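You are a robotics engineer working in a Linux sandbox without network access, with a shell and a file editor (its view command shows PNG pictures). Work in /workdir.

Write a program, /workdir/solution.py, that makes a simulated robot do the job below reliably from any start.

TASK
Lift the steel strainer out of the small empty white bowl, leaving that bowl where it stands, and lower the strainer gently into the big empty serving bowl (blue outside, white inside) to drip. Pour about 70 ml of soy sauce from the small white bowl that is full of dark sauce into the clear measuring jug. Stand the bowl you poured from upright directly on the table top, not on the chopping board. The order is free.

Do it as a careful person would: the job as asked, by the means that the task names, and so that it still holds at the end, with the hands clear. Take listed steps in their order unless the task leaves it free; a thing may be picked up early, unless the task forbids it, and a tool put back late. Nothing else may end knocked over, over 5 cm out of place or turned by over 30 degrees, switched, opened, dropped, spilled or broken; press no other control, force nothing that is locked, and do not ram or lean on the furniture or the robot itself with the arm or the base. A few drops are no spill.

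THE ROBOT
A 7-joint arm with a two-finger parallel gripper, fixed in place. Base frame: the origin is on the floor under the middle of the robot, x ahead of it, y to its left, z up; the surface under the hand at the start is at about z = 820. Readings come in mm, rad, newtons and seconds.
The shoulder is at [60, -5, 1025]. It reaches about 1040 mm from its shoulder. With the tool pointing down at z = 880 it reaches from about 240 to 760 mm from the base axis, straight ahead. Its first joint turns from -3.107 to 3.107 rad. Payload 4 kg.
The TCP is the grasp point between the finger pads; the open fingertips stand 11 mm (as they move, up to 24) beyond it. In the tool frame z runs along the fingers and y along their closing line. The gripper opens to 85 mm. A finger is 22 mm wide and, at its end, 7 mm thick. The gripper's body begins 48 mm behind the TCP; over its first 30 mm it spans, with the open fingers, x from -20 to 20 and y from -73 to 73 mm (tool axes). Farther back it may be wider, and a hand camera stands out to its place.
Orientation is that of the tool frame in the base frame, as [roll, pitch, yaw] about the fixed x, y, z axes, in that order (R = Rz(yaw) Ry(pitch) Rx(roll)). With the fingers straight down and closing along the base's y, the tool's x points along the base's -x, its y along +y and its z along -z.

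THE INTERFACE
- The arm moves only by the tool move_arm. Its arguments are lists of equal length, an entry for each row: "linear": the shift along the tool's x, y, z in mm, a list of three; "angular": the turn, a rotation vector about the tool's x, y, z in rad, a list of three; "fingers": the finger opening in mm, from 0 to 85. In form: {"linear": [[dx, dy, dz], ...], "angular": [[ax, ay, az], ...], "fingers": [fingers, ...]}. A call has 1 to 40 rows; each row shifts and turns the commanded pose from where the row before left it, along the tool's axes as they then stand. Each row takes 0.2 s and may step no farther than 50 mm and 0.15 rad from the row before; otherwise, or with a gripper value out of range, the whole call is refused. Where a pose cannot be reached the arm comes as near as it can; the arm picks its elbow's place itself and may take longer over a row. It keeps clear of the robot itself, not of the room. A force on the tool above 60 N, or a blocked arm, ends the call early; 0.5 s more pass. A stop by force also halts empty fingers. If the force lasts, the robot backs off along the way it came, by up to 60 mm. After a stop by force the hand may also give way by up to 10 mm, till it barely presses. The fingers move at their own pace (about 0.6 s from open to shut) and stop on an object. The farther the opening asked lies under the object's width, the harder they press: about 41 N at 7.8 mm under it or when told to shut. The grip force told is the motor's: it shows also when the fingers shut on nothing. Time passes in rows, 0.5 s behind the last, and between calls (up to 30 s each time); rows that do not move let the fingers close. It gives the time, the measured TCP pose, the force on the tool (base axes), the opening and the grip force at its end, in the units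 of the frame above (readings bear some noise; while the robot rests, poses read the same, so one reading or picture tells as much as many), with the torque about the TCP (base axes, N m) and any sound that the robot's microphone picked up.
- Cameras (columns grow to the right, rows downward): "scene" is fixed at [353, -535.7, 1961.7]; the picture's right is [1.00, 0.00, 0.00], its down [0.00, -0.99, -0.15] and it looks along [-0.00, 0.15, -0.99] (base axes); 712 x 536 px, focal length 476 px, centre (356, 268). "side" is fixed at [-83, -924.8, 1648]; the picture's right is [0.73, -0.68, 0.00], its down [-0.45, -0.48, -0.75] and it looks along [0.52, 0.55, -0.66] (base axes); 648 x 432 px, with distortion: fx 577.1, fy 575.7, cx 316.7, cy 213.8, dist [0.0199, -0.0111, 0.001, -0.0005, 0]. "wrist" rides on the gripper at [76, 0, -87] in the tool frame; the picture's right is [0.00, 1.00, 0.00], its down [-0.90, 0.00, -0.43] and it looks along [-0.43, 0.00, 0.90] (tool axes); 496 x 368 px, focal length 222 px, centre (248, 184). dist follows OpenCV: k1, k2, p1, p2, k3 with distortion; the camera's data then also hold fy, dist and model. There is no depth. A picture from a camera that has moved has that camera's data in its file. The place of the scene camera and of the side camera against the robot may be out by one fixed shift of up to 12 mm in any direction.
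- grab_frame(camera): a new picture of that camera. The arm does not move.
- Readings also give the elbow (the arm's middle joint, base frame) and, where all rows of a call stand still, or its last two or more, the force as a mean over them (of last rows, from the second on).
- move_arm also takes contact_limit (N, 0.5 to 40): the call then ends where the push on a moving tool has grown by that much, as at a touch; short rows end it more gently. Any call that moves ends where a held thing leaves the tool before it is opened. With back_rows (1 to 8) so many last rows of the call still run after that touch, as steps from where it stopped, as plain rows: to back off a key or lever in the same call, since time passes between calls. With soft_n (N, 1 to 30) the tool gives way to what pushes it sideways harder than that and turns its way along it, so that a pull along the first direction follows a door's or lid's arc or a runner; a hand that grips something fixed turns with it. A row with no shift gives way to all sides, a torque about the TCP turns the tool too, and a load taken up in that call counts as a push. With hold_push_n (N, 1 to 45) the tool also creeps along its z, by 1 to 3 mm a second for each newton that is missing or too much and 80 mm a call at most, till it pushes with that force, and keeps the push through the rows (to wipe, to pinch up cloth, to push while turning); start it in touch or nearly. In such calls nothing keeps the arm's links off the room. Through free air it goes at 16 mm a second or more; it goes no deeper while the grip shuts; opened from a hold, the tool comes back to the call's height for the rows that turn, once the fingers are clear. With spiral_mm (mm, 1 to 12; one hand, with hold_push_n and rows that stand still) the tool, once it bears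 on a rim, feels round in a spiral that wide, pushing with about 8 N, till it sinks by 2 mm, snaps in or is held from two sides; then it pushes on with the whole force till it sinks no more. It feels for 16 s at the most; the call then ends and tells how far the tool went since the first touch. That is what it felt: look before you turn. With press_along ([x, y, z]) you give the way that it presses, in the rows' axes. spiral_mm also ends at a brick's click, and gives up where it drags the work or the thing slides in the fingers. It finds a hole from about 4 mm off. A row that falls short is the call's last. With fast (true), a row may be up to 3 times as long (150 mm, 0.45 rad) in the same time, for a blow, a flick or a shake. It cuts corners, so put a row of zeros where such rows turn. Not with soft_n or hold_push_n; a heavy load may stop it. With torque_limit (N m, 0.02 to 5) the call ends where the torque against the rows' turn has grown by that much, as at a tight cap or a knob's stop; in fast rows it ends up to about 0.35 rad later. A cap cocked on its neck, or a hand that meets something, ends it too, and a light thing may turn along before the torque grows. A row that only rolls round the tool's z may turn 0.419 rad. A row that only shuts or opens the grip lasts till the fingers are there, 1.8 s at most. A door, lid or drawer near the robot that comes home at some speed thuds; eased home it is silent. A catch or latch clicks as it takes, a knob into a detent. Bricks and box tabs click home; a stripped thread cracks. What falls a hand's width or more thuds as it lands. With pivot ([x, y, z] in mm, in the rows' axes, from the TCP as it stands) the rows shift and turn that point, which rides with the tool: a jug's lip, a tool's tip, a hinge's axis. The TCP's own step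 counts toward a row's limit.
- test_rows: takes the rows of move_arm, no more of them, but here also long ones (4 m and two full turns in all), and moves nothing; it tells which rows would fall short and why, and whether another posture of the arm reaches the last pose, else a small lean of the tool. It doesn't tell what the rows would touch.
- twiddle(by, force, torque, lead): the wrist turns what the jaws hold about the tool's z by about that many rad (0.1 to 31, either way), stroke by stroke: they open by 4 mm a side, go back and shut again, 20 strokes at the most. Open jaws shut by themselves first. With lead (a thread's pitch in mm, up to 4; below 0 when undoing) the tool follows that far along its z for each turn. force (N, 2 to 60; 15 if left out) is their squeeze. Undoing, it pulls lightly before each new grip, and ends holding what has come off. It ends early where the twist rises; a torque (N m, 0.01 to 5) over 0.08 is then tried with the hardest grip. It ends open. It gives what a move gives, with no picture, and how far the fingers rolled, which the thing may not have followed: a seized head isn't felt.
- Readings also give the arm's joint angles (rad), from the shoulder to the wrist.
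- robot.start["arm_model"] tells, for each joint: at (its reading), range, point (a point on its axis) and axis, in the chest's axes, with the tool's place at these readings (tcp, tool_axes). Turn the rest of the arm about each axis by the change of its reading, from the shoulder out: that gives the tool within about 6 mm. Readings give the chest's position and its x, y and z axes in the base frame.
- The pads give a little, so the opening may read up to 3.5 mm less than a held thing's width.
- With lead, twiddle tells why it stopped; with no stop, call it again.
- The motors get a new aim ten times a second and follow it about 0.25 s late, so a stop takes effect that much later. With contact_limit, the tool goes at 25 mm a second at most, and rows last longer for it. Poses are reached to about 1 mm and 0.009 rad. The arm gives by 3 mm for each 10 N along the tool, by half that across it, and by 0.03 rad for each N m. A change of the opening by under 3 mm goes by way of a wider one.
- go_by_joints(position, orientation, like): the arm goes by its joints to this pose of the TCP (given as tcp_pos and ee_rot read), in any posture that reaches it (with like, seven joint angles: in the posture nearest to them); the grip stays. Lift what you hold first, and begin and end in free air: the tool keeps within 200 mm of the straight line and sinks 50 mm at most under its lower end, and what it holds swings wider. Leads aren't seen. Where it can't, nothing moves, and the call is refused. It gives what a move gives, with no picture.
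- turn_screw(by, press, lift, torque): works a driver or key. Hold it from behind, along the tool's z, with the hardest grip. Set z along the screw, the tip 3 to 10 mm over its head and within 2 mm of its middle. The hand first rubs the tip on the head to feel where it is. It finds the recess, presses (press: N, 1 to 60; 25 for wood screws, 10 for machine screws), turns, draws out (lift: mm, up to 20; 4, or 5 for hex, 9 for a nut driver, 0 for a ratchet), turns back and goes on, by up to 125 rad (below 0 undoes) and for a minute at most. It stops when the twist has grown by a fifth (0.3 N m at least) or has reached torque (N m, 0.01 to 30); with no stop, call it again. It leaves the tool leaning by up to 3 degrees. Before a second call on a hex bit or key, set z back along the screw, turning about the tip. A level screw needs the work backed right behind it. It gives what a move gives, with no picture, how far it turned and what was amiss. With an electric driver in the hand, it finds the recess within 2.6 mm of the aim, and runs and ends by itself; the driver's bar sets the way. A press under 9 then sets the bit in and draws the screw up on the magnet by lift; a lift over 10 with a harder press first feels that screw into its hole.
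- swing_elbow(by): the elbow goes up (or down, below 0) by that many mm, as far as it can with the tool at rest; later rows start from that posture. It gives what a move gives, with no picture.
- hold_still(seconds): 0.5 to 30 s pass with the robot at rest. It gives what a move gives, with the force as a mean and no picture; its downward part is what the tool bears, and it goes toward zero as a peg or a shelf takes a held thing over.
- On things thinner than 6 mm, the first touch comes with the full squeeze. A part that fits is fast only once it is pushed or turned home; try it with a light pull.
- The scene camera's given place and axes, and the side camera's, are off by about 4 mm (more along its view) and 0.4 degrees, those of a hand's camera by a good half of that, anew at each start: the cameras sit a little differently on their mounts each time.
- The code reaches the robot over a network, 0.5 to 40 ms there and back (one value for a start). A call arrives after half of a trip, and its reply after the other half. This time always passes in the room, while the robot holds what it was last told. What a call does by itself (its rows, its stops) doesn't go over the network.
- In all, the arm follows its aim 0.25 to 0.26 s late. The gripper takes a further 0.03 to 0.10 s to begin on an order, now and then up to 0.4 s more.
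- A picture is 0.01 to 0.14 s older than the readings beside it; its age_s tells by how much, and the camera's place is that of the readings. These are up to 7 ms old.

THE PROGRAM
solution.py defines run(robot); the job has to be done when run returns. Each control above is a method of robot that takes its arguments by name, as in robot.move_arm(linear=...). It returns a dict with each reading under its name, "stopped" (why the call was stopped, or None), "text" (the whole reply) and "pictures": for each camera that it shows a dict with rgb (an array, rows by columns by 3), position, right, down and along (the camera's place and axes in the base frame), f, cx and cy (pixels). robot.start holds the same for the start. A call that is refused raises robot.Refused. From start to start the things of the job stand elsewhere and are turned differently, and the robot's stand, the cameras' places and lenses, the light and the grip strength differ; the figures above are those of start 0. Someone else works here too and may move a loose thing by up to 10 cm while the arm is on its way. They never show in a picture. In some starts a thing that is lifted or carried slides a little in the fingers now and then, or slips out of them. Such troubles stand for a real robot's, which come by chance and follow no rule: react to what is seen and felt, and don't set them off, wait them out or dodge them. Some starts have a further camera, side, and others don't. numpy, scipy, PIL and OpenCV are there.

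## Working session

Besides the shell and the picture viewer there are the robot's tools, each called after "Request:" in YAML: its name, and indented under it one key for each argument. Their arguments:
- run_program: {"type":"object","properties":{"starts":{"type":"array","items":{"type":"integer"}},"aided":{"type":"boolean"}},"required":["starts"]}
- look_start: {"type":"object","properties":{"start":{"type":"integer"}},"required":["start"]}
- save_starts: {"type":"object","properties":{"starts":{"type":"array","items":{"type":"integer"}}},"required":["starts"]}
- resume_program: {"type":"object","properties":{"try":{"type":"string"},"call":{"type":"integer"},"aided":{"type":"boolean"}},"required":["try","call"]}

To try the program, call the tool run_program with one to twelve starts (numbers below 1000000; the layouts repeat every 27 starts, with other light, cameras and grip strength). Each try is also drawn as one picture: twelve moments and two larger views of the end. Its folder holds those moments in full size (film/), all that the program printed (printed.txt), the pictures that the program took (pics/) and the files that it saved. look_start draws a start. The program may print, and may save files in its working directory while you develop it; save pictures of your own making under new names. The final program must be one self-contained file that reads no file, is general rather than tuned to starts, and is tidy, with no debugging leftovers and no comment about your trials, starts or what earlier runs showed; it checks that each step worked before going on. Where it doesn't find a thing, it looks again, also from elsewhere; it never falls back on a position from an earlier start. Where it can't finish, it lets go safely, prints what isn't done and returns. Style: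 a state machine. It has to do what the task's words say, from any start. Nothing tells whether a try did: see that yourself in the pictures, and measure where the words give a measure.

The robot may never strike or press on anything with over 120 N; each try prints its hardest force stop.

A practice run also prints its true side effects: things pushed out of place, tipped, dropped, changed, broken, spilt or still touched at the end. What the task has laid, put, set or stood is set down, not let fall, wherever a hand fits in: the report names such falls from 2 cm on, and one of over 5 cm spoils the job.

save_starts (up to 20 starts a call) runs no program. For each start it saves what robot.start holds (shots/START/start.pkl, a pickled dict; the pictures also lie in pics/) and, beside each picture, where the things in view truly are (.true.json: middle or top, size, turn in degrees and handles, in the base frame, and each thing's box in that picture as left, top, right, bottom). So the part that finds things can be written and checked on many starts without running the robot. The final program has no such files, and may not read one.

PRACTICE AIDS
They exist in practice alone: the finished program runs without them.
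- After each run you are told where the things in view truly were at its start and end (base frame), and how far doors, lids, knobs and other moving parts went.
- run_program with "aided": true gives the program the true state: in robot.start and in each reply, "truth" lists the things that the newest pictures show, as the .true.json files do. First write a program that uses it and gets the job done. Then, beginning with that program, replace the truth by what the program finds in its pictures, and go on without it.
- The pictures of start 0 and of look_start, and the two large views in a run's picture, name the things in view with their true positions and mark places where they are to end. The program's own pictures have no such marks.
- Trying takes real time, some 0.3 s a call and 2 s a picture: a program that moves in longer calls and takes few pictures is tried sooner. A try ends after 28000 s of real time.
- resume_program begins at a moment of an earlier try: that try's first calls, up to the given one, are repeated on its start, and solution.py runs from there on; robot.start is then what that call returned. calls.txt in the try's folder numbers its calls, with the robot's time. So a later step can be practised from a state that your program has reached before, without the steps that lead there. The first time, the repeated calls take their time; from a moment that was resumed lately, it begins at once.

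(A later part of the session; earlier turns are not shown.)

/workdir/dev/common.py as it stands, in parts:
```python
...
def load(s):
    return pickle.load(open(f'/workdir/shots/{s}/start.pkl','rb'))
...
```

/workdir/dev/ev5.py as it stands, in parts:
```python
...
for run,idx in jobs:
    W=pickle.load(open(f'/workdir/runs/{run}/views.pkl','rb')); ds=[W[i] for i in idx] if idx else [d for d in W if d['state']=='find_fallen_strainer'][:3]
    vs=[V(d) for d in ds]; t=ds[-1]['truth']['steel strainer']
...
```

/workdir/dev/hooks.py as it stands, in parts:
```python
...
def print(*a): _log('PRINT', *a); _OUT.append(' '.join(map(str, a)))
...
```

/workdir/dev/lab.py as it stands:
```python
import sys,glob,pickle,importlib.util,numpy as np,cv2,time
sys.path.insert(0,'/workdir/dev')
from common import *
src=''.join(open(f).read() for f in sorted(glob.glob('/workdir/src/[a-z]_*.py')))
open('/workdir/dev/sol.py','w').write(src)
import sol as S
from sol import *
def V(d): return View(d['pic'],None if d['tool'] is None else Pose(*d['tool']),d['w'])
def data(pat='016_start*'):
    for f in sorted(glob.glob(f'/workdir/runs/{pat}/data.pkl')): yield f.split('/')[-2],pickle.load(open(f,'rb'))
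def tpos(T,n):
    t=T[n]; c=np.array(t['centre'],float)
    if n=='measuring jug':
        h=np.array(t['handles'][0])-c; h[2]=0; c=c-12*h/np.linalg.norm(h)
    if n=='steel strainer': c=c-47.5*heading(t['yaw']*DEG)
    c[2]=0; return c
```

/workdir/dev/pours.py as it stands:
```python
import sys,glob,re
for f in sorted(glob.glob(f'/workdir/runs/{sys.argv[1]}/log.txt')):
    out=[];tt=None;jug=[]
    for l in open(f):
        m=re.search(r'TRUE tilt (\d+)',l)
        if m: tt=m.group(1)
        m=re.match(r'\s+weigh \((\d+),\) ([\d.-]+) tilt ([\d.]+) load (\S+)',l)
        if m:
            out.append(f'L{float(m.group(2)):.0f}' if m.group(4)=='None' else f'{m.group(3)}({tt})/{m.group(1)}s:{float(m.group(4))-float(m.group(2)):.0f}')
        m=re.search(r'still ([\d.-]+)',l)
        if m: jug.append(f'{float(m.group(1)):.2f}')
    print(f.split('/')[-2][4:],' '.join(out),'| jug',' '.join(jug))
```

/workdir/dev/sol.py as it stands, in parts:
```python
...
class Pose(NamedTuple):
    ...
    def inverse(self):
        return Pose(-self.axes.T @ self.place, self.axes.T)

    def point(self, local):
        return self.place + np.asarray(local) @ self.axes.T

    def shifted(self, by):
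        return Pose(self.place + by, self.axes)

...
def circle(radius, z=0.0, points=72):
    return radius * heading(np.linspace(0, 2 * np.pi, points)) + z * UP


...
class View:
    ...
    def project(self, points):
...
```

Request:
run_program:
  starts: [137,138,139,140,141,142,143,144,145,146,147,148]
  aided: true

```text
start 137: the program ran to its end; ended at 786 s after 340 calls; force stops 0; side effects: spilled 52 ml or g; bowl full was dropped, not set down; something was spilt; picture: runs/023_start137/film.png
truly, at the start (base frame, mm): steel strainer middle [595.0, -376.0, 851.0], turned 142.0 degrees; serving bowl middle [568.0, 19.0, 870.0], turned 130.0 degrees; small bowl middle [609.0, -655.0, 841.0], turned -123.0 degrees; measuring jug middle [302.0, -180.0, 892.0], turned 18.0 degrees; work table top [587.0, -375.0, 820.0], turned -135.0 degrees
truly, at the end (base frame, mm): steel strainer middle [551.0, 19.0, 861.0], turned -176.0 degrees; serving bowl middle [568.0, 19.0, 870.0], turned 130.0 degrees; small bowl middle [436.0, -370.0, 841.0], turned -75.0 degrees; measuring jug middle [302.0, -180.0, 892.0], turned 18.0 degrees; work table top [587.0, -375.0, 820.0], turned -135.0 degrees
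truly, parts that move: right table drawer slides from 0 (shut) to 320 (open) mm: 0 at the start, 0 to 0 on the way, 0 at the end; kitchen scale tare button slides from 0 (shut) to 2 (open) mm: -0 at the start, -0 to -0 on the way, -0 at the end; dial turns from 0 (shut) to 355 (open) degrees: 0 at the start, 0 to 0 on the way, 0 at the end
put_down: the sauce bowl did not land where it should | put_down: the sauce bowl did not land where it should | put_down: the sauce bowl did not land where it should | put_down: the sauce bowl did not land where it should | put_down: a move ended early (stopped in row 7: the held thing left the tool; the commanded pose is now the measured one) | find_bowl: the sauce bowl is not found | find_bowl: the sauce bowl is not found | Not done: the pour is not as asked: about 65 ml left the bowl | Not done: the sauce bowl has not been stood on the table top tilt 30.4

start 138: the program ran to its end; ended at 454 s after 148 calls; force stops 0; side effects: none; picture: runs/023_start138/film.png
truly, at the start (base frame, mm): steel strainer middle [525.0, -447.0, 851.0], turned 142.0 degrees; serving bowl middle [380.0, -180.0, 870.0], turned 36.0 degrees; small bowl middle [404.0, -739.0, 841.0], turned -134.0 degrees; measuring jug middle [82.0, -433.0, 892.0], turned 97.0 degrees; work table top [516.0, -445.0, 820.0], turned -135.0 degrees
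truly, at the end (base frame, mm): steel strainer middle [363.0, -180.0, 860.0], turned 175.0 degrees; serving bowl middle [380.0, -180.0, 870.0], turned 36.0 degrees; small bowl middle [282.0, -390.0, 841.0], turned 10.0 degrees; measuring jug middle [82.0, -433.0, 892.0], turned 97.0 degrees; work table top [516.0, -445.0, 820.0], turned -135.0 degrees
truly, parts that move: right table drawer slides from 0 (shut) to 320 (open) mm: 0 at the start, 0 to 0 on the way, 0 at the end
Done; about 71 ml poured. tilt 32.9

start 139: the program ran to its end; ended at 447 s after 144 calls; force stops 0; side effects: none; picture: runs/023_start139/film.png
truly, at the start (base frame, mm): steel strainer middle [637.0, 55.0, 851.0], turned -173.0 degrees; serving bowl middle [375.0, 152.0, 870.0], turned -179.0 degrees; small bowl middle [472.0, -89.0, 841.0], turned -9.0 degrees; measuring jug middle [304.0, -345.0, 892.0], turned -53.0 degrees; work table top [630.0, 50.0, 820.0], turned -90.0 degrees
truly, at the end (base frame, mm): steel strainer middle [358.0, 152.0, 860.0], turned -179.0 degrees; serving bowl middle [375.0, 152.0, 870.0], turned -179.0 degrees; small bowl middle [314.0, -118.0, 841.0], turned 16.0 degrees; measuring jug middle [304.0, -345.0, 892.0], turned -53.0 degrees; work table top [630.0, 50.0, 820.0], turned -90.0 degrees; right table drawer middle [421.0, -265.0, 721.0], slid to 0.0 (shut 0.0, open 320.0)
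truly, parts that move: right table drawer slides from 0 (shut) to 320 (open) mm: 0 at the start, 0 to 0 on the way, 0 at the end; left table drawer slides from 0 (shut) to 320 (open) mm: 0 at the start, 0 to 0 on the way, 0 at the end
slid strainer [0.87, 3.06, 0.02] | Done; about 70 ml poured. tilt 31.5

start 140: the program ran to its end; ended at 442 s after 144 calls; force stops 0; side effects: none; picture: runs/023_start140/film.png
truly, at the start (base frame, mm): steel strainer middle [595.0, -376.0, 851.0], turned 142.0 degrees; serving bowl middle [441.0, -118.0, 870.0], turned 160.0 degrees; small bowl middle [535.0, -516.0, 845.0], turned 167.0 degrees; measuring jug middle [189.0, -298.0, 892.0], turned -13.0 degrees; work table top [587.0, -375.0, 820.0], turned -135.0 degrees
truly, at the end (base frame, mm): steel strainer middle [424.0, -113.0, 861.0], turned 163.0 degrees; serving bowl middle [441.0, -118.0, 870.0], turned 160.0 degrees; small bowl middle [315.0, -446.0, 841.0], turned -140.0 degrees; measuring jug middle [189.0, -298.0, 892.0], turned -13.0 degrees; work table top [587.0, -375.0, 820.0], turned -135.0 degrees
truly, parts that move: right table drawer slides from 0 (shut) to 320 (open) mm: 0 at the start, 0 to 0 on the way, 0 at the end
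slid sauce bowl [-4.58, -0.21, -0.0] | Done; about 68 ml poured. tilt 30.0

start 141: the program ran to its end; ended at 585 s after 189 calls; force stops 0; side effects: none; picture: runs/023_start141/film.png
truly, at the start (base frame, mm): steel strainer middle [595.0, -376.0, 851.0], turned 142.0 degrees; serving bowl middle [469.0, -74.0, 870.0], turned -37.0 degrees; small bowl middle [671.0, -566.0, 841.0], turned -111.0 degrees; measuring jug middle [221.0, -370.0, 892.0], turned -155.0 degrees; work table top [587.0, -375.0, 820.0], turned -135.0 degrees
truly, at the end (base frame, mm): steel strainer middle [452.0, -70.0, 861.0], turned 170.0 degrees; serving bowl middle [469.0, -74.0, 870.0], turned -37.0 degrees; small bowl middle [436.0, -313.0, 841.0], turned -42.0 degrees; measuring jug middle [221.0, -370.0, 892.0], turned -155.0 degrees; work table top [587.0, -375.0, 820.0], turned -135.0 degrees; teaspoon middle [329.0, -605.0, 827.0], turned -35.0 degrees
lift_bowl: a move ended early (stopped in row 7: the held thing left the tool; the commanded pose is now the measured one) | slid sauce bowl [-6.88, 3.12, -0.09] | Done; about 66 ml poured. tilt 34.1

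start 142: the program ran to its end; ended at 456 s after 146 calls; force stops 0; side effects: none; picture: runs/023_start142/film.png
truly, at the start (base frame, mm): steel strainer middle [637.0, 55.0, 851.0], turned -173.0 degrees; serving bowl middle [332.0, 247.0, 870.0], turned -175.0 degrees; small bowl middle [678.0, -99.0, 845.0], turned -14.0 degrees; measuring jug middle [327.0, -391.0, 892.0], turned -163.0 degrees; work table top [630.0, 50.0, 820.0], turned -90.0 degrees
truly, at the end (base frame, mm): steel strainer middle [322.0, 234.0, 860.0], turned -133.0 degrees; serving bowl middle [332.0, 247.0, 870.0], turned -175.0 degrees; small bowl middle [407.0, -187.0, 841.0], turned -64.0 degrees; measuring jug middle [327.0, -391.0, 892.0], turned -163.0 degrees; work table top [630.0, 50.0, 820.0], turned -90.0 degrees; side plate middle [595.0, -440.0, 830.0], turned -90.0 degrees; right table drawer middle [421.0, -265.0, 721.0], slid to 0.0 (shut 0.0, open 320.0); teaspoon middle [610.0, -295.0, 827.0], turned 10.0 degrees
truly, parts that move: right table drawer slides from 0 (shut) to 320 (open) mm: 0 at the start, 0 to 0 on the way, 0 at the end; left table drawer slides from 0 (shut) to 320 (open) mm: 0 at the start, 0 to 0 on the way, 0 at the end
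Done; about 68 ml poured. tilt 31.5

start 143: the program ran to its end; ended at 440 s after 144 calls; force stops 0; side effects: none; picture: runs/023_start143/film.png
truly, at the start (base frame, mm): steel strainer middle [595.0, -376.0, 851.0], turned 142.0 degrees; serving bowl middle [585.0, 26.0, 870.0], turned -52.0 degrees; small bowl middle [478.0, -499.0, 845.0], turned -173.0 degrees; measuring jug middle [341.0, -209.0, 892.0], turned 133.0 degrees; work table top [587.0, -375.0, 820.0], turned -135.0 degrees
truly, at the end (base frame, mm): steel strainer middle [568.0, 23.0, 861.0], turned -177.0 degrees; serving bowl middle [585.0, 26.0, 870.0], turned -52.0 degrees; small bowl middle [319.0, -426.0, 841.0], turned -118.0 degrees; measuring jug middle [341.0, -209.0, 892.0], turned 133.0 degrees; work table top [587.0, -375.0, 820.0], turned -135.0 degrees
truly, parts that move: left table drawer slides from 0 (shut) to 320 (open) mm: 0 at the start, 0 to 0 on the way, 0 at the end; right table drawer slides from 0 (shut) to 320 (open) mm: 0 at the start, 0 to 0 on the way, 0 at the end
slid strainer [1.75, -3.5, 0.0] | Done; about 65 ml poured. tilt 31.9

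start 144: the program ran to its end; ended at 527 s after 154 calls; force stops 0; side effects: none; picture: runs/023_start144/film.png
truly, at the start (base frame, mm): steel strainer middle [560.0, -411.0, 851.0], turned 142.0 degrees; serving bowl middle [537.0, -85.0, 870.0], turned -135.0 degrees; small bowl middle [495.0, -570.0, 845.0], turned -56.0 degrees; measuring jug middle [120.0, -465.0, 892.0], turned -50.0 degrees; work table top [552.0, -410.0, 820.0], turned -135.0 degrees
truly, at the end (base frame, mm): steel strainer middle [521.0, -82.0, 861.0], turned 175.0 degrees; serving bowl middle [537.0, -85.0, 870.0], turned -135.0 degrees; small bowl middle [275.0, -348.0, 841.0], turned 89.0 degrees; measuring jug middle [120.0, -465.0, 892.0], turned -50.0 degrees; work table top [552.0, -410.0, 820.0], turned -135.0 degrees; teaspoon middle [293.0, -640.0, 827.0], turned -35.0 degrees; side plate middle [180.0, -732.0, 830.0], turned -135.0 degrees
truly, parts that move: right table drawer slides from 0 (shut) to 320 (open) mm: 0 at the start, 0 to 0 on the way, 0 at the end
slid sauce bowl [-5.0, 0.21, 0.09] | Done; about 71 ml poured. tilt 32.6

start 145: the program ran to its end; ended at 460 s after 150 calls; force stops 0; side effects: none; picture: runs/023_start145/film.png
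truly, at the start (base frame, mm): steel strainer middle [595.0, -447.0, 851.0], turned 142.0 degrees; serving bowl middle [571.0, -40.0, 870.0], turned 46.0 degrees; small bowl middle [501.0, -588.0, 845.0], turned 130.0 degrees; measuring jug middle [81.0, -488.0, 892.0], turned -99.0 degrees; work table top [587.0, -445.0, 820.0], turned -135.0 degrees
truly, at the end (base frame, mm): steel strainer middle [554.0, -43.0, 861.0], turned -179.0 degrees; serving bowl middle [571.0, -40.0, 870.0], turned 46.0 degrees; small bowl middle [266.0, -360.0, 841.0], turned -140.0 degrees; measuring jug middle [81.0, -488.0, 892.0], turned -99.0 degrees; work table top [587.0, -445.0, 820.0], turned -135.0 degrees; right table drawer middle [216.0, -520.0, 721.0], slid to 0.0 (shut 0.0, open 320.0)
truly, parts that move: right table drawer slides from 0 (shut) to 320 (open) mm: 0 at the start, 0 to 0 on the way, 0 at the end; left table drawer slides from 0 (shut) to 320 (open) mm: 0 at the start, 0 to 0 on the way, 0 at the end
Done; about 70 ml poured. tilt 32.1

start 146: the program ran to its end; ended at 506 s after 148 calls; force stops 0; side effects: none; picture: runs/023_start146/film.png
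truly, at the start (base frame, mm): steel strainer middle [524.0, -376.0, 851.0], turned 142.0 degrees; serving bowl middle [401.0, -139.0, 870.0], turned -44.0 degrees; small bowl middle [412.0, -513.0, 845.0], turned -109.0 degrees; measuring jug middle [206.0, -359.0, 892.0], turned -101.0 degrees; work table top [516.0, -375.0, 820.0], turned -135.0 degrees
truly, at the end (base frame, mm): steel strainer middle [384.0, -138.0, 860.0], turned 177.0 degrees; serving bowl middle [401.0, -139.0, 870.0], turned -44.0 degrees; small bowl middle [263.0, -510.0, 841.0], turned -101.0 degrees; measuring jug middle [206.0, -359.0, 892.0], turned -101.0 degrees; work table top [516.0, -375.0, 820.0], turned -135.0 degrees; teaspoon middle [258.0, -605.0, 827.0], turned -35.0 degrees
Done; about 65 ml poured. tilt 32.5

start 147: the program ran to its end; ended at 586 s after 189 calls; force stops 0; side effects: none; picture: runs/023_start147/film.png
truly, at the start (base frame, mm): steel strainer middle [489.0, -411.0, 851.0], turned 142.0 degrees; serving bowl middle [394.0, -134.0, 870.0], turned -43.0 degrees; small bowl middle [302.0, -423.0, 841.0], turned -35.0 degrees; measuring jug middle [48.0, -484.0, 892.0], turned 121.0 degrees; work table top [481.0, -410.0, 820.0], turned -135.0 degrees
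truly, at the end (base frame, mm): steel strainer middle [366.0, -117.0, 869.0], turned -168.0 degrees; serving bowl middle [394.0, -134.0, 870.0], turned -43.0 degrees; small bowl middle [218.0, -259.0, 841.0], turned 49.0 degrees; measuring jug middle [48.0, -484.0, 892.0], turned 121.0 degrees; work table top [481.0, -410.0, 820.0], turned -135.0 degrees; teaspoon middle [223.0, -640.0, 827.0], turned -35.0 degrees; side plate middle [110.0, -732.0, 830.0], turned -135.0 degrees
lift_strainer: the strainer left the fingers | recover: a move ended early (stopped in row 1: the held thing left the tool; the commanded pose is now the measured one) | lower_strainer: a move ended early (stopped in row 11: the held thing left the tool; the commanded pose is now the measured one) | put_down: a move ended early (out of reach) | put_down: a move ended early (out of reach) | slid sauce bowl [7.5, -1.46, -0.03] | Done; about 73 ml poured. tilt 32.8

start 148: the program ran to its end; ended at 588 s after 184 calls; force stops 0; side effects: none; picture: runs/023_start148/film.png
truly, at the start (base frame, mm): steel strainer middle [631.0, -411.0, 851.0], turned 142.0 degrees; serving bowl middle [608.0, -85.0, 870.0], turned -135.0 degrees; small bowl middle [540.0, -569.0, 845.0], turned 46.0 degrees; measuring jug middle [188.0, -446.0, 892.0], turned -78.0 degrees; work table top [622.0, -410.0, 820.0], turned -135.0 degrees
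truly, at the end (base frame, mm): steel strainer middle [591.0, -82.0, 862.0], turned 172.0 degrees; serving bowl middle [608.0, -85.0, 870.0], turned -135.0 degrees; small bowl middle [418.0, -394.0, 841.0], turned 26.0 degrees; measuring jug middle [188.0, -446.0, 892.0], turned -78.0 degrees; work table top [622.0, -410.0, 820.0], turned -135.0 degrees
truly, parts that move: right table drawer slides from 0 (shut) to 320 (open) mm: 0 at the start, 0 to 0 on the way, 0 at the end
lift_bowl: a move ended early (stopped in row 10: the held thing left the tool; the commanded pose is now the measured one) | slid sauce bowl [-10.83, -0.63, 0.01] | Done; about 77 ml poured. tilt 32.1
```

```bash
cd /workdir; python3 dev/pours.py '023_*'; grep -n "STATE\|PRINT" runs/023_start137/log.txt | head -60; awk '/STATE put_down/{c++} c==1' runs/023_start137/log.txt | cut -c1-200
```

```text
start137 L192 23.4(21)/60s:21 28.0(28)/60s:60 30.4(30)/60s:65 | jug 0.90 0.87 0.88
start138 L193 23.4(22)/60s:28 32.9(33)/60s:71 | jug 0.69 0.72
start139 L195 23.7(24)/60s:36 31.5(32)/60s:70 | jug 0.92 0.73
start140 L194 23.4(25)/60s:41 30.0(31)/60s:68 | jug 0.94 0.92
start141 L193 23.4(20)/60s:20 28.3(25)/60s:45 34.1(31)/60s:66 | jug 0.58 0.73 0.73
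start142 L192 23.4(23)/60s:35 31.5(31)/60s:68 | jug 0.90 0.91
start143 L195 23.6(23)/60s:33 31.9(31)/60s:65 | jug 0.71 0.80
start144 L192 23.4(23)/60s:38 30.8(30)/60s:62 32.6(32)/60s:71 | jug 0.89 0.90 0.92
start145 L191 23.4(23)/60s:32 32.1(31)/60s:70 | jug 0.89 0.83
start146 L191 23.4(23)/60s:27 26.7(26)/60s:45 32.5(32)/60s:65 | jug 0.94 0.96 0.95
start147 L194 23.4(23)/60s:34 32.8(32)/60s:73 | jug 0.72 0.68
start148 L197 23.6(23)/60s:41 30.1(29)/60s:62 32.1(33)/60s:77 | jug 0.86 0.84 0.83
1:STATE choose 0.0
3:STATE find_strainer 1.2
23:STATE grip_strainer 28.3
37:STATE lift_strainer 45.0
53:STATE carry_strainer 55.1
65:STATE lower_strainer 67.3
77:STATE check_strainer 83.9
82:STATE choose 85.4
84:STATE find_bowl 86.5
100:STATE grip_bowl 117.4
120:STATE lift_bowl 151.7
130:STATE carry_to_jug 159.4
149:STATE pour 267.3
190:STATE put_down 486.7
213:PRINT put_down: the sauce bowl did not land where it should
214:STATE recover 511.1
215:STATE put_down 511.1
241:PRINT put_down: the sauce bowl did not land where it should
242:STATE recover 541.9
243:STATE put_down 541.9
263:PRINT put_down: the sauce bowl did not land where it should
264:STATE recover 560.9
265:STATE put_down 560.9
285:PRINT put_down: the sauce bowl did not land where it should
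286:STATE recover 579.8
287:STATE put_down 579.8
292:PRINT put_down: a move ended early (stopped in row 7: the held thing left the tool; the commanded pose is now the measured one)
293:STATE recover 587.3
295:STATE choose 588.3
297:STATE find_bowl 589.4
401:PRINT find_bowl: the sauce bowl is not found
402:STATE recover 684.4
405:STATE choose 686.6
407:STATE find_bowl 687.3
504:PRINT find_bowl: the sauce bowl is not found
505:STATE recover 784.2
508:STATE choose 785.9
509:STATE finish 785.9
510:STATE report 785.9
511:PRINT Not done: the pour is not as asked: about 65 ml left the bowl
512:PRINT Not done: the sauce bowl has not been stood on the table top
STATE put_down 486.7
  move 488.2 [252.5, -110.3, 1074.9] F [-1.1, 0.4, -0.5] w 5.5   [0.27, -0.13, 0.12, 2.02, 0.47, 1.52, -2.81]
  pic 48 wrist
   track [-1.88, -0.0, 0.0] [-0.0, 0.0, -4.5] tilt 0.2 0.92 TRUE tilt 2 err [-2.  1.  2.]
  move 496.2 [347.7, -234.4, 1074.9] F [-0.2, -0.6, -0.5] w 5.5   [0.0, 0.23, 0.37, 1.64, 0.42, 1.45, -2.6]
  pic 49 wrist
   track [-1.88, -0.0, 0.0] [-0.0, 0.0, -4.5] tilt 0.1 0.86 TRUE tilt 2 err [-2.  1.  1.]
  move 500.1 [407.4, -386.9, 1073.8] F [-0.7, -0.8, -1.2] w 5.2   [-0.34, 0.65, 0.49, 1.02, 0.22, 1.65, -2.45]
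  pic 50 wrist
   track [-5.0, -0.0, -0.0] [-0.0, 0.0, -4.75] tilt 2.9 0.85 TRUE tilt 3 err [-0.  2.  3.]
  pic 51 wrist
  move 502.2 [338.3, -377.0, 1075.2] F [-0.4, -0.1, -1.0] w 5.2   [-0.28, 0.48, 0.53, 1.34, 0.31, 1.47, -2.48]
  pic 52 wrist
   track [-5.0, -0.0, -0.0] [-0.0, 0.0, -4.75] tilt 0.3 0.6 TRUE tilt 5 err [-1.  3.  4.]
  move 506.1 [337.2, -375.9, 899.8] F [-0.6, -1.3, -1.7] w 4.5   [-0.29, 0.66, 0.5, 1.65, 0.28, 1.02, -2.66]
  pic 53 wrist
   track [-10.0, -3.75, -0.16] [-0.0, 0.0, -8.13] tilt 6.5 0.7 TRUE tilt 3 err [2. 5. 9.]
  move 508.5 [337.6, -376.5, 876.7] F [-1.1, -0.1, -0.8] w 4.5   [-0.2, 0.75, 0.55, 1.68, 0.34, 0.98, -2.76]
  pic 54 wrist
   track [-10.0, -3.75, -0.16] [-0.0, 0.0, -8.13] tilt 0.1 0.71 TRUE tilt 8 err [3. 7. 8.]
  move 509.9 [337.7, -376.1, 875.3] F [-0.4, 0.5, 1.3] w 4.5 stopped in row 4: the force on the tool changed by as much as was asked; the commanded pose now lies on the row's line, as far along as the
  move 511.1 [337.7, -375.9, 875.2] F [0.2, 0.5, 0.3] w 4.5 stopped in row 3: the force on the tool changed by as much as was asked; the commanded pose now lies on the row's line, as far along as the 
   note put_down (np.float32(0.9735921), array([ 329.36, -425.29,  862.  ]))
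PRINT put_down: the sauce bowl did not land where it should
STATE recover 511.1
```

View /workdir/runs/023_start137/film.png

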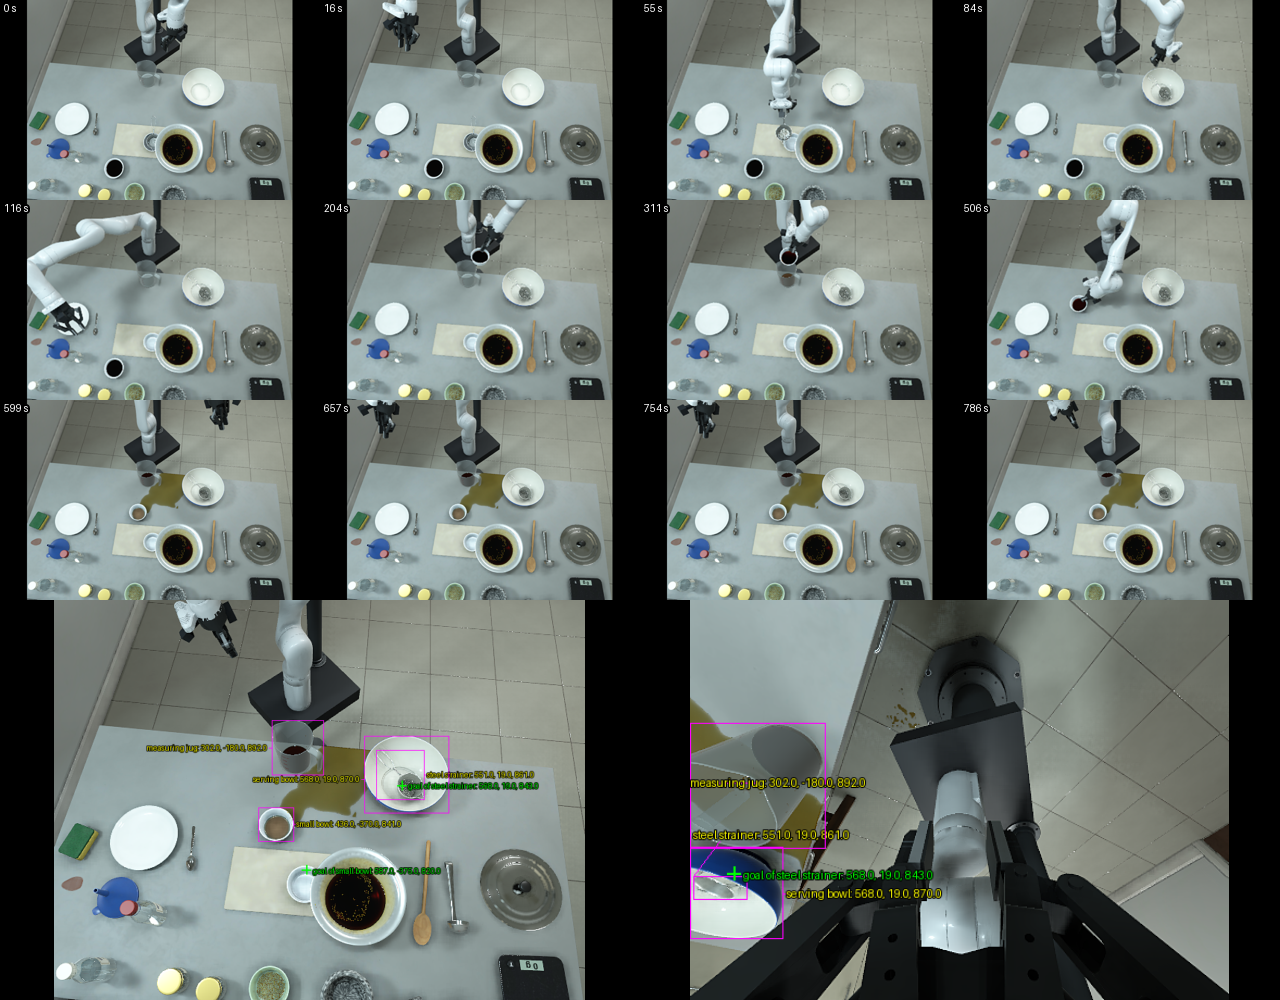

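```bash
cd /workdir; sed -n 100,295p runs/023_start137/log.txt | grep -v "^  pic" | cut -c1-135 | sed 's/  \[.*//'
```

```text
STATE grip_bowl 117.4
  move 118.8 [410.0, -654.8, 1099.7] F [0.6, 0.3, -0.6] w 29.6 
  go_b 123.3 [545.3, -579.1, 1099.8] F [-0.4, -0.4, 0.6] w 29.6 
  move 124.2 [543.9, -578.1, 1075.5] F [-0.6, 0.0, 0.3] w 29.6 
   measure sauce bowl [609.31, -654.27] -> ([610.06, -655.27], np.float64(0.0)) [0.99, 1.0, 1.0, 1.0]
  move 134.2 [543.9, -578.2, 1075.3] F [-0.01, 0.16, -0.03] w 29.6 
  move 135.1 [544.7, -578.5, 1099.6] F [0.6, 0.3, 0.3] w 29.6 
  go_b 137.3 [520.5, -611.8, 1100.9] F [0.5, -1.4, 0.2] w 29.6 
  move 139.3 [520.8, -612.1, 975.8] F [0.0, 0.1, -0.8] w 29.6 
  move 143.7 [546.5, -641.0, 907.1] F [1.0, -0.3, 1.2] w 29.6 
   measure sauce bowl [610.06, -655.27] -> ([610.56, -656.27], np.float64(0.0)) [1.0, 0.84, 1.0, 1.0]
  move 147.1 [558.9, -655.8, 871.0] F [-0.1, 1.0, 0.6] w 29.6 
  move 148.0 [558.9, -655.8, 871.0] F [0.3, 0.23, -0.03] w 16.7 
  move 149.3 [558.9, -655.8, 871.0] F [0.03, -0.18, -0.3] w 12.4 
  move 150.5 [558.9, -655.8, 871.0] F [-0.06, 0.04, -0.25] w 9.2 
  move 151.7 [558.6, -656.0, 870.9] F [-0.01, -0.3, 0.11] w 5.5 
   hold [-3.28, 0.44, 4.16] 1.0
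STATE lift_bowl 151.7
  move 153.5 [558.4, -656.0, 880.1] F [0.5, 0.1, -1.9] w 5.5 
   track [0.0, 0.0, 0.0] [0.0, 0.0, 0.0] tilt 0.3 1.0 TRUE tilt 0 err [ 1. -3. -1.]
  move 156.2 [558.4, -656.8, 940.0] F [0.2, 0.3, -2.8] w 5.5 
   track [0.0, 0.0, 0.0] [0.0, 0.0, 0.0] tilt 0.3 0.98 TRUE tilt 0 err [ 1. -3. -1.]
  move 159.4 [534.0, -625.7, 1078.2] F [0.3, -0.1, -2.1] w 5.5 
   track [0.0, 0.0, 0.0] [0.0, 0.0, 0.0] tilt 0.3 0.98 TRUE tilt 0 err [ 0. -3. -1.]
STATE carry_to_jug 159.4
  move 164.3 [493.5, -399.8, 1078.7] F [-1.0, -0.1, -2.1] w 5.5 
   track [0.0, 0.0, 0.0] [0.0, 0.0, 0.0] tilt 0.2 0.98 TRUE tilt 0 err [-44. 205.   0.]
  move 168.7 [413.3, -208.2, 1078.8] F [-0.3, 0.4, -0.9] w 5.5 
   track [-1.88, -0.0, -0.0] [0.0, 0.0, -4.0] tilt 1.9 0.94 TRUE tilt 1 err [-2. -1.  1.]
  move 172.9 [297.0, -64.5, 1075.8] F [-0.3, -0.7, -2.3] w 5.5 
   track [-1.88, -0.0, -0.0] [0.0, 0.0, -4.0] tilt 0.2 0.94 TRUE tilt 2 err [-2.  0.  2.]
  hold 203.5 [297.0, -64.6, 1075.7] F [-0.03, -0.03, -2.12] w 5.5 
  hold 234.1 [297.0, -64.7, 1075.7] F [0.01, 0.01, -2.14] w 5.5 
  hold 264.6 [297.0, -64.6, 1075.7] F [0.0, -0.04, -2.12] w 5.5 
   weigh (90,) 191.8 tilt 14.0 load None
   measure measuring jug [289.81, -181.27] -> ([289.81, -184.02], np.float64(0.0)) [0.7, 0.6]
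  move 267.3 [236.5, -99.2, 1032.4] F [0.4, -0.3, -2.1] w 5.5 
   track [-1.88, -0.0, -0.0] [0.0, 0.0, -4.0] tilt 0.2 0.95 TRUE tilt 2 err [-2. -0.  2.]
STATE pour 267.3
  move 269.4 [238.9, -101.3, 1042.2] F [0.3, -0.3, -1.4] w 5.5 
   track [-1.88, -0.0, -0.0] [0.0, 0.0, -4.0] tilt 9.9 0.97 TRUE tilt 8 err [-2. -0.  2.]
   still 0.9
  move 273.8 [242.6, -105.8, 1052.4] F [-1.1, 0.1, -2.4] w 5.5 
   track [-1.88, -0.0, -0.0] [0.0, 0.0, -4.0] tilt 19.8 0.97 TRUE tilt 18 err [-1. -0.  2.]
  move 275.8 [243.6, -107.0, 1055.3] F [0.4, 0.2, -2.6] w 5.5 
   track [-0.21, -0.83, -0.01] [0.0, 0.0, -1.12] tilt 21.7 0.97 TRUE tilt 21 err [-2. -1.  1.]
  hold 280.4 [243.5, -107.0, 1055.7] F [-0.13, -0.16, -1.91] w 5.5 
  hold 311.0 [243.5, -107.0, 1055.7] F [0.0, -0.04, -1.9] w 5.5 
  hold 341.5 [243.5, -107.0, 1055.7] F [0.0, -0.01, -1.88] w 5.5 
   weigh (60,) 170.5 tilt 23.4 load 191.84565746228492
   still 0.87
  move 343.3 [245.1, -106.9, 1059.0] F [-0.2, -0.7, -2.6] w 5.5 
   track [-0.21, -0.83, -0.01] [0.0, 0.0, -1.12] tilt 24.4 0.94 TRUE tilt 24 err [-1. -1.  0.]
  move 345.3 [247.7, -110.1, 1061.7] F [-0.3, 0.0, -1.9] w 5.5 
   track [-0.21, -0.83, -0.01] [0.0, 0.0, -1.12] tilt 28.0 0.95 TRUE tilt 28 err [-2. -1.  1.]
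  hold 349.9 [247.6, -109.9, 1061.8] F [-0.09, 0.02, -1.58] w 5.5 
  hold 380.4 [247.6, -109.9, 1061.8] F [-0.02, -0.03, -1.49] w 5.5 
  hold 411.0 [247.6, -109.9, 1061.8] F [-0.04, 0.03, -1.44] w 5.5 
   weigh (60,) 132.2 tilt 28.0 load 191.84565746228492
   still 0.88
  move 412.6 [248.9, -111.2, 1063.8] F [0.3, -0.2, -1.8] w 5.5 
   track [-0.21, -0.83, -0.01] [0.0, 0.0, -1.12] tilt 30.3 0.99 TRUE tilt 30 err [-2. -1.  1.]
  hold 417.2 [248.9, -111.1, 1063.9] F [-0.03, 0.11, -1.5] w 5.5 
  hold 447.8 [248.9, -111.2, 1063.9] F [0.02, 0.01, -1.39] w 5.5 
  hold 478.3 [248.9, -111.1, 1063.9] F [-0.04, -0.01, -1.43] w 5.5 
   weigh (60,) 127.2 tilt 30.4 load 191.84565746228492
  move 483.0 [237.9, -98.1, 1034.5] F [0.4, 0.1, -1.4] w 5.5 
   track [-1.88, -0.0, 0.0] [-0.0, 0.0, -4.5] tilt 1.8 0.92 TRUE tilt 2 err [-1.  0.  2.]
  hold 486.7 [237.9, -98.2, 1034.5] F [0.08, 0.06, -1.43] w 5.5 
STATE put_down 486.7
  move 488.2 [252.5, -110.3, 1074.9] F [-1.1, 0.4, -0.5] w 5.5 
   track [-1.88, -0.0, 0.0] [-0.0, 0.0, -4.5] tilt 0.2 0.92 TRUE tilt 2 err [-2.  1.  2.]
  move 496.2 [347.7, -234.4, 1074.9] F [-0.2, -0.6, -0.5] w 5.5 
   track [-1.88, -0.0, 0.0] [-0.0, 0.0, -4.5] tilt 0.1 0.86 TRUE tilt 2 err [-2.  1.  1.]
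  move 500.1 [407.4, -386.9, 1073.8] F [-0.7, -0.8, -1.2] w 5.2 
   track [-5.0, -0.0, -0.0] [-0.0, 0.0, -4.75] tilt 2.9 0.85 TRUE tilt 3 err [-0.  2.  3.]
  move 502.2 [338.3, -377.0, 1075.2] F [-0.4, -0.1, -1.0] w 5.2 
   track [-5.0, -0.0, -0.0] [-0.0, 0.0, -4.75] tilt 0.3 0.6 TRUE tilt 5 err [-1.  3.  4.]
  move 506.1 [337.2, -375.9, 899.8] F [-0.6, -1.3, -1.7] w 4.5 
   track [-10.0, -3.75, -0.16] [-0.0, 0.0, -8.13] tilt 6.5 0.7 TRUE tilt 3 err [2. 5. 9.]
  move 508.5 [337.6, -376.5, 876.7] F [-1.1, -0.1, -0.8] w 4.5 
   track [-10.0, -3.75, -0.16] [-0.0, 0.0, -8.13] tilt 0.1 0.71 TRUE tilt 8 err [3. 7. 8.]
  move 509.9 [337.7, -376.1, 875.3] F [-0.4, 0.5, 1.3] w 4.5 stopped in row 4: the force on the tool changed by as much as was asked; t
  move 511.1 [337.7, -375.9, 875.2] F [0.2, 0.5, 0.3] w 4.5 stopped in row 3: the force on the tool changed by as much as was asked; th
   note put_down (np.float32(0.9735921), array([ 329.36, -425.29,  862.  ]))
PRINT put_down: the sauce bowl did not land where it should
STATE recover 511.1
STATE put_down 511.1
  move 515.2 [337.0, -376.6, 1071.0] F [-0.7, -0.2, -1.4] w 4.5 
   track [-10.0, -3.75, -0.16] [-0.0, 0.0, -8.13] tilt 0.1 0.48 TRUE tilt 8 err [2. 6. 9.]
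  move 522.3 [319.5, -350.4, 1071.3] F [-1.0, 0.0, -1.7] w 4.5 
   track [-10.62, -1.88, 0.02] [-0.0, 0.0, -11.38] tilt 1.4 0.74 TRUE tilt 8 err [-3.  7. 10.]
  move 526.5 [310.5, -345.2, 1068.1] F [0.4, -0.2, -2.0] w 4.5 
   track [-11.45, 0.2, 0.23] [0.0, 0.0, -10.13] tilt 1.8 0.82 TRUE tilt 7 err [-7.  2. 10.]
  move 530.8 [316.4, -344.3, 1069.9] F [0.8, 0.0, -1.5] w 4.5 
   track [-11.45, 0.2, 0.23] [0.0, 0.0, -10.13] tilt 0.2 0.83 TRUE tilt 7 err [-7. -3. 10.]
  move 532.9 [330.4, -412.8, 1069.4] F [0.0, 0.4, -0.9] w 4.5 
   track [-11.45, 0.2, 0.23] [0.0, 0.0, -10.13] tilt 0.4 0.77 TRUE tilt 7 err [-7. -4.  9.]
  move 536.8 [330.8, -413.0, 896.0] F [0.2, 0.8, -1.5] w 4.5 
   track [-9.37, -1.68, 0.04] [-0.0, 0.0, -4.88] tilt 2.6 0.76 TRUE tilt 7 err [-4. -2.  6.]
  move 538.8 [328.1, -411.7, 879.2] F [0.3, 0.0, -1.0] w 4.5 
   track [-10.62, -0.22, 0.18] [-0.0, 0.0, -7.63] tilt 1.7 0.74 TRUE tilt 6 err [-5. -3.  8.]
  move 540.6 [328.4, -411.4, 875.4] F [-0.7, 1.6, -0.2] w 4.5 stopped in row 6: the force on the tool changed by as much as was asked; 
  move 541.9 [327.7, -411.1, 875.1] F [0.5, 0.1, -0.7] w 4.5 stopped in row 4: the force on the tool changed by as much as was asked; t
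   note put_down (np.float32(0.9500122), array([ 379.36, -400.29,  862.  ]))
PRINT put_down: the sauce bowl did not land where it should
STATE recover 541.9
STATE put_down 541.9
  move 546.0 [328.8, -411.6, 1071.2] F [-0.9, 0.2, -1.6] w 4.5 
   track [-10.62, -0.22, 0.18] [-0.0, 0.0, -7.63] tilt 0.4 0.79 TRUE tilt 6 err [-6. -3.  8.]
  move 550.4 [323.4, -320.8, 1071.4] F [-0.5, 0.3, -0.7] w 4.5 
   track [-8.96, -1.47, 0.06] [-0.0, 0.0, -3.13] tilt 1.8 0.76 TRUE tilt 6 err [-2. -4.  6.]
  move 552.5 [360.9, -378.8, 1074.9] F [-0.5, 0.2, -1.3] w 4.5 
   track [-10.62, 0.2, 0.21] [-0.0, 0.0, -6.5] tilt 2.2 0.86 TRUE tilt 6 err [-4. -5.  7.]
  move 556.4 [362.8, -378.6, 898.5] F [-0.1, -0.2, -1.6] w 3.8 
   track [-10.62, 0.2, 0.21] [-0.0, 0.0, -6.5] tilt 0.4 0.66 TRUE tilt 3 err [-2. -6. 12.]
  move 558.5 [362.1, -377.8, 878.2] F [0.6, -0.9, -1.3] w 3.8 
   track [-10.62, 0.2, 0.21] [-0.0, 0.0, -6.5] tilt 0.1 0.65 TRUE tilt 3 err [-2. -7. 12.]
  move 559.6 [361.2, -378.6, 877.6] F [0.8, -0.4, 0.9] w 3.8 stopped in row 3: the force on the tool changed by as much as was asked; t
  move 560.9 [361.4, -378.2, 877.5] F [0.1, -0.6, -0.3] w 3.8 stopped in row 4: the force on the tool changed by as much as was asked; 
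   note put_down (np.float32(0.99198407), array([ 404.36, -350.29,  862.  ]))
PRINT put_down: the sauce bowl did not land where it should
STATE recover 560.9
STATE put_down 560.9
  move 565.0 [361.8, -378.8, 1072.1] F [-0.5, 0.1, -1.7] w 3.1 
   track [-10.62, 0.2, 0.21] [-0.0, 0.0, -6.5] tilt 0.2 0.61 TRUE tilt 4 err [-0. -8. 18.]
  move 569.3 [368.4, -306.0, 1072.0] F [0.6, -0.3, -1.2] w 3.1 
   track [-10.62, 0.2, 0.21] [-0.0, 0.0, -6.5] tilt 0.1 0.46 TRUE tilt 4 err [ 2. -7. 18.]
  move 571.5 [427.6, -343.3, 1071.6] F [0.4, -0.2, -2.4] w 3.1 
   track [-10.62, 0.2, 0.21] [-0.0, 0.0, -6.5] tilt 0.1 0.41 TRUE tilt 4 err [ 2. -6. 17.]
  move 575.3 [427.8, -344.8, 899.0] F [-1.1, -0.3, -0.7] w 3.6 
   track [-10.62, 0.2, 0.21] [-0.0, 0.0, -6.5] tilt 0.1 0.35 TRUE tilt 13 err [ 3. -3. 28.]
  move 577.4 [427.0, -345.4, 881.1] F [1.5, -1.9, 4.8] w 3.4 
   track [-10.62, 0.2, 0.21] [-0.0, 0.0, -6.5] tilt 0.2 0.62 TRUE tilt 1 err [  2. -10.  16.]
  move 578.6 [426.5, -344.9, 881.2] F [-1.1, 0.9, 0.9] w 3.4 stopped in row 3: the force on the tool changed by as much as was asked; t
  move 579.8 [426.5, -344.9, 881.2] F [-0.2, 0.3, 0.7] w 3.4 stopped in row 3: the force on the tool changed by as much as was asked; t
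   note put_down (np.float32(1.0), array([ 454.36, -300.29,  862.  ]))
PRINT put_down: the sauce bowl did not land where it should
STATE recover 579.8
STATE put_down 579.8
  move 583.8 [427.4, -343.5, 1072.3] F [-0.1, 0.9, -1.1] w 3.7 
   track [-10.62, 0.2, 0.21] [-0.0, 0.0, -6.5] tilt 0.3 0.27 TRUE tilt 16 err [ 4. -2. 30.]
  move 587.3 [412.6, -315.3, 1072.6] F [0.2, 0.5, 0.1] w 0.2 stopped in row 7: the held thing left the tool; the commanded pose is now 
PRINT put_down: a move ended early (stopped in row 7: the held thing left the tool; the commanded pose is now the measured one)
STATE recover 587.3
  move 588.3 [412.0, -316.1, 1098.4] F [0.0, 0.4, -0.2] w 0.2 
STATE choose 588.3
```

```bash
cd /workdir; cat > dev/ev7.py <<'E'
from lab import *
np.set_printoptions(precision=1,suppress=True,linewidth=220)
for f in sorted(glob.glob('/workdir/runs/023_*/views.pkl'))+sorted(glob.glob('/workdir/runs/018_*/views.pkl')):
    W=pickle.load(open(f,'rb')); last=None; out=[]; n=0
    for i,d in enumerate(W):
        if d['cam']!='wrist' or not d['inside']: continue
        k='steel strainer' if d['w']>15 else 'small bowl'
        t=d['truth'].get(k)
        if not t: continue
        tool=Pose(*d['tool']); c=tool.inverse().point(np.array(t['centre'],float))
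        if np.linalg.norm(c)>130: continue
        n+=1
        if last is None or last[0]!=k: last=(k,c); out.append(f'\n    {k[:7]} {c}'); continue
        if np.linalg.norm(c-last[1])>2.3: out.append(f"{i}:{d['state'][:7]}{c-last[1]}w{d['w']}"); last=(k,c)
    print(f.split('/')[-2],n,' '.join(out))
E
cd dev; python3 ev7.py
```

```text
023_start137 56 
    steel s [59.2  0.1 42.8] 16:carry_s[-3.  -0.4  3.2]w29.1 
    small b [-10.6 -40.4  40.8] 50:put_dow[0.6 1.1 3.9]w5.2 53:put_dow[-2.7  1.8  5.5]w4.5 67:put_dow[-3.6  1.8  4.1]w3.8 69:put_dow[-4.2  3.   3.4]w3.1 73:put_dow[-2.5  8.   6.9]w3.6 74:put_dow[  2.6 -11.1  -7.3]w3.4 75:put_dow[-2.9 13.1  8.6]w3.7
023_start138 34 
    steel s [60.8 -0.2 44.6] 
    small b [ -0.5 -40.3  41.5]
023_start139 32 
    steel s [61.5  0.2 43.7] 
    small b [ -0.7 -40.6  40.4]
023_start140 32 
    steel s [60.2  0.7 42.8] 
    small b [ -0.5 -40.7  42.4] 44:pour[-0.4  0.8  3.5]w5.1 46:put_dow[0.8 1.2 3.1]w5.1
023_start141 37 
    steel s [57.5  0.8 41.9] 
    small b [  9.8 -39.7  40.8] 37:lift_bo[-21.1  -0.9   0.5]w5.6 39:lift_bo[1.2 0.7 2.7]w5.6 42:carry_t[-0.8  2.5  5.3]w5.3 58:put_dow[-1.1  0.5  2. ]w4.6
023_start142 33 
    steel s [62.2 -0.6 43. ] 
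    small b [ -0.1 -40.6  41.9]
023_start143 32 
    steel s [58.1  0.8 45. ] 
    small b [ -0.9 -40.7  43.4]
023_start144 36 
    steel s [61.4 -0.1 44.6] 16:carry_s[-2.4  0.3  4. ]w29.2 
    small b [ -0.1 -40.6  42.2] 46:put_dow[-0.1  1.6  3.5]w5.2 47:put_dow[-0.2  0.6  4.6]w5.2
023_start145 35 
    steel s [61.2 -0.7 42. ] 
    small b [ -0.6 -40.5  41.5]
023_start146 33 
    steel s [59.4  1.1 43.8] 
    small b [ -0.5 -39.9  43.1]
023_start147 35 
    steel s [59.1  0.8 41.4] 24:lift_st[ 1.4 -4.9  0.1]w28.6 
    small b [-0.4 40.  43.2] 52:pour[-0.3 -2.   5.8]w4.6 54:put_dow[ 0.4 -2.2  4.8]w4.4
023_start148 35 
    steel s [60.1  0.2 42.2] 13:lift_st[-2.4  0.9  3.1]w28.7 
    small b [ -0.1 -40.6  43.1] 38:lift_bo[0.1 1.7 4.7]w5.3 40:carry_t[-0.4  2.5  3.6]w5.3 46:pour[0.5 2.4 5. ]w4.7
018_start125 36 
    steel s [63.1 -0.5 44.4] 
    small b [ -0.1 -40.4  43.4]
018_start126 38 
    steel s [60.3 -0.  44.3] 
    small b [ -4.9 -40.2  42. ]
018_start127 34 
    steel s [62.6  1.1 42.9] 15:lift_st[-1.2 -0.5  2.3]w29.2 
    small b [ -0.2 -40.2  42.5] 33:carry_t[0.3 1.6 3.8]w4.9
018_start128 37 
    steel s [65.8 -0.7 44.3] 
    small b [ -1.1 -40.2  42.3]
018_start129 39 
    steel s [59.3 -0.7 41.6] 
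    small b [  0.1 -40.1  42.3]
018_start130 37 
    steel s [61.6  0.6 42.8] 
    small b [-10.1 -39.9  42. ]
018_start131 34 
    steel s [59.5  0.8 44.5] 
    small b [ 5.4 40.2 43.7]
018_start132 35 
    steel s [59.   0.8 42.2] 
    small b [ -0.  -40.6  42.3]
018_start133 39 
    steel s [62.5  0.1 43.7] 
    small b [ -0.6 -40.8  42.3]
018_start134 33 
    steel s [62.9 -0.2 44.5] 
    small b [  0.4 -39.7  43.3]
018_start135 38 
    steel s [59.6 -1.4 42.1] 19:lower_s[-4.9  0.2  7.9]w28.7 
    small b [-10.5 -39.1  42. ] 31:lift_bo[ 0.8 -0.1  2.5]w5.0 34:carry_t[1.4 1.6 2.4]w5.0 40:carry_t[1.7 0.2 2.8]w5.0 53:put_dow[2.2 1.2 1.2]w4.7
018_start136 37 
    steel s [60.5 -1.1 43.4] 18:carry_s[-6.9  0.7  8.6]w28.9 
    small b [ -0.3 -39.2  44.1] 54:put_dow[0.6 1.5 6.3]w4.7
```

```bash
cd /workdir/dev; cat > v7.py <<'E'
from lab import *
run=sys.argv[1]; idx=[int(a) for a in sys.argv[2:]]
W=pickle.load(open(f'/workdir/runs/{run}/views.pkl','rb')); ims=[]
for i in idx:
    d=W[i]; v=V(d); im=cv2.resize(d['pic']['rgb'].copy(),None,fx=1.3,fy=1.3)
    n=W[min(i+1,len(W)-1)]
    if n['inside']:
        p=v.tool@Pose(*n['inside']).shifted(n['offset']); K=SauceBowl if d['w']<15 else Strainer
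        for c,e in K.outline:
            for q in v.project(p.point(c))[::2]: cv2.circle(im,tuple(((q+.5)*1.3).astype(int)),1,(255,0,0),-1)
    cv2.putText(im,f"{i} {d['state']} w{d['w']}",(5,20),0,0.6,(255,255,0),2); ims.append(im)
while len(ims)%3: ims.append(ims[0]*0)
cv2.imwrite('t.png',np.vstack([np.hstack(ims[i:i+3]) for i in range(0,len(ims),3)])[...,::-1])
E
python3 v7.py 023_start137 33 36 50 53 67 69
```

```text
(no output)
```

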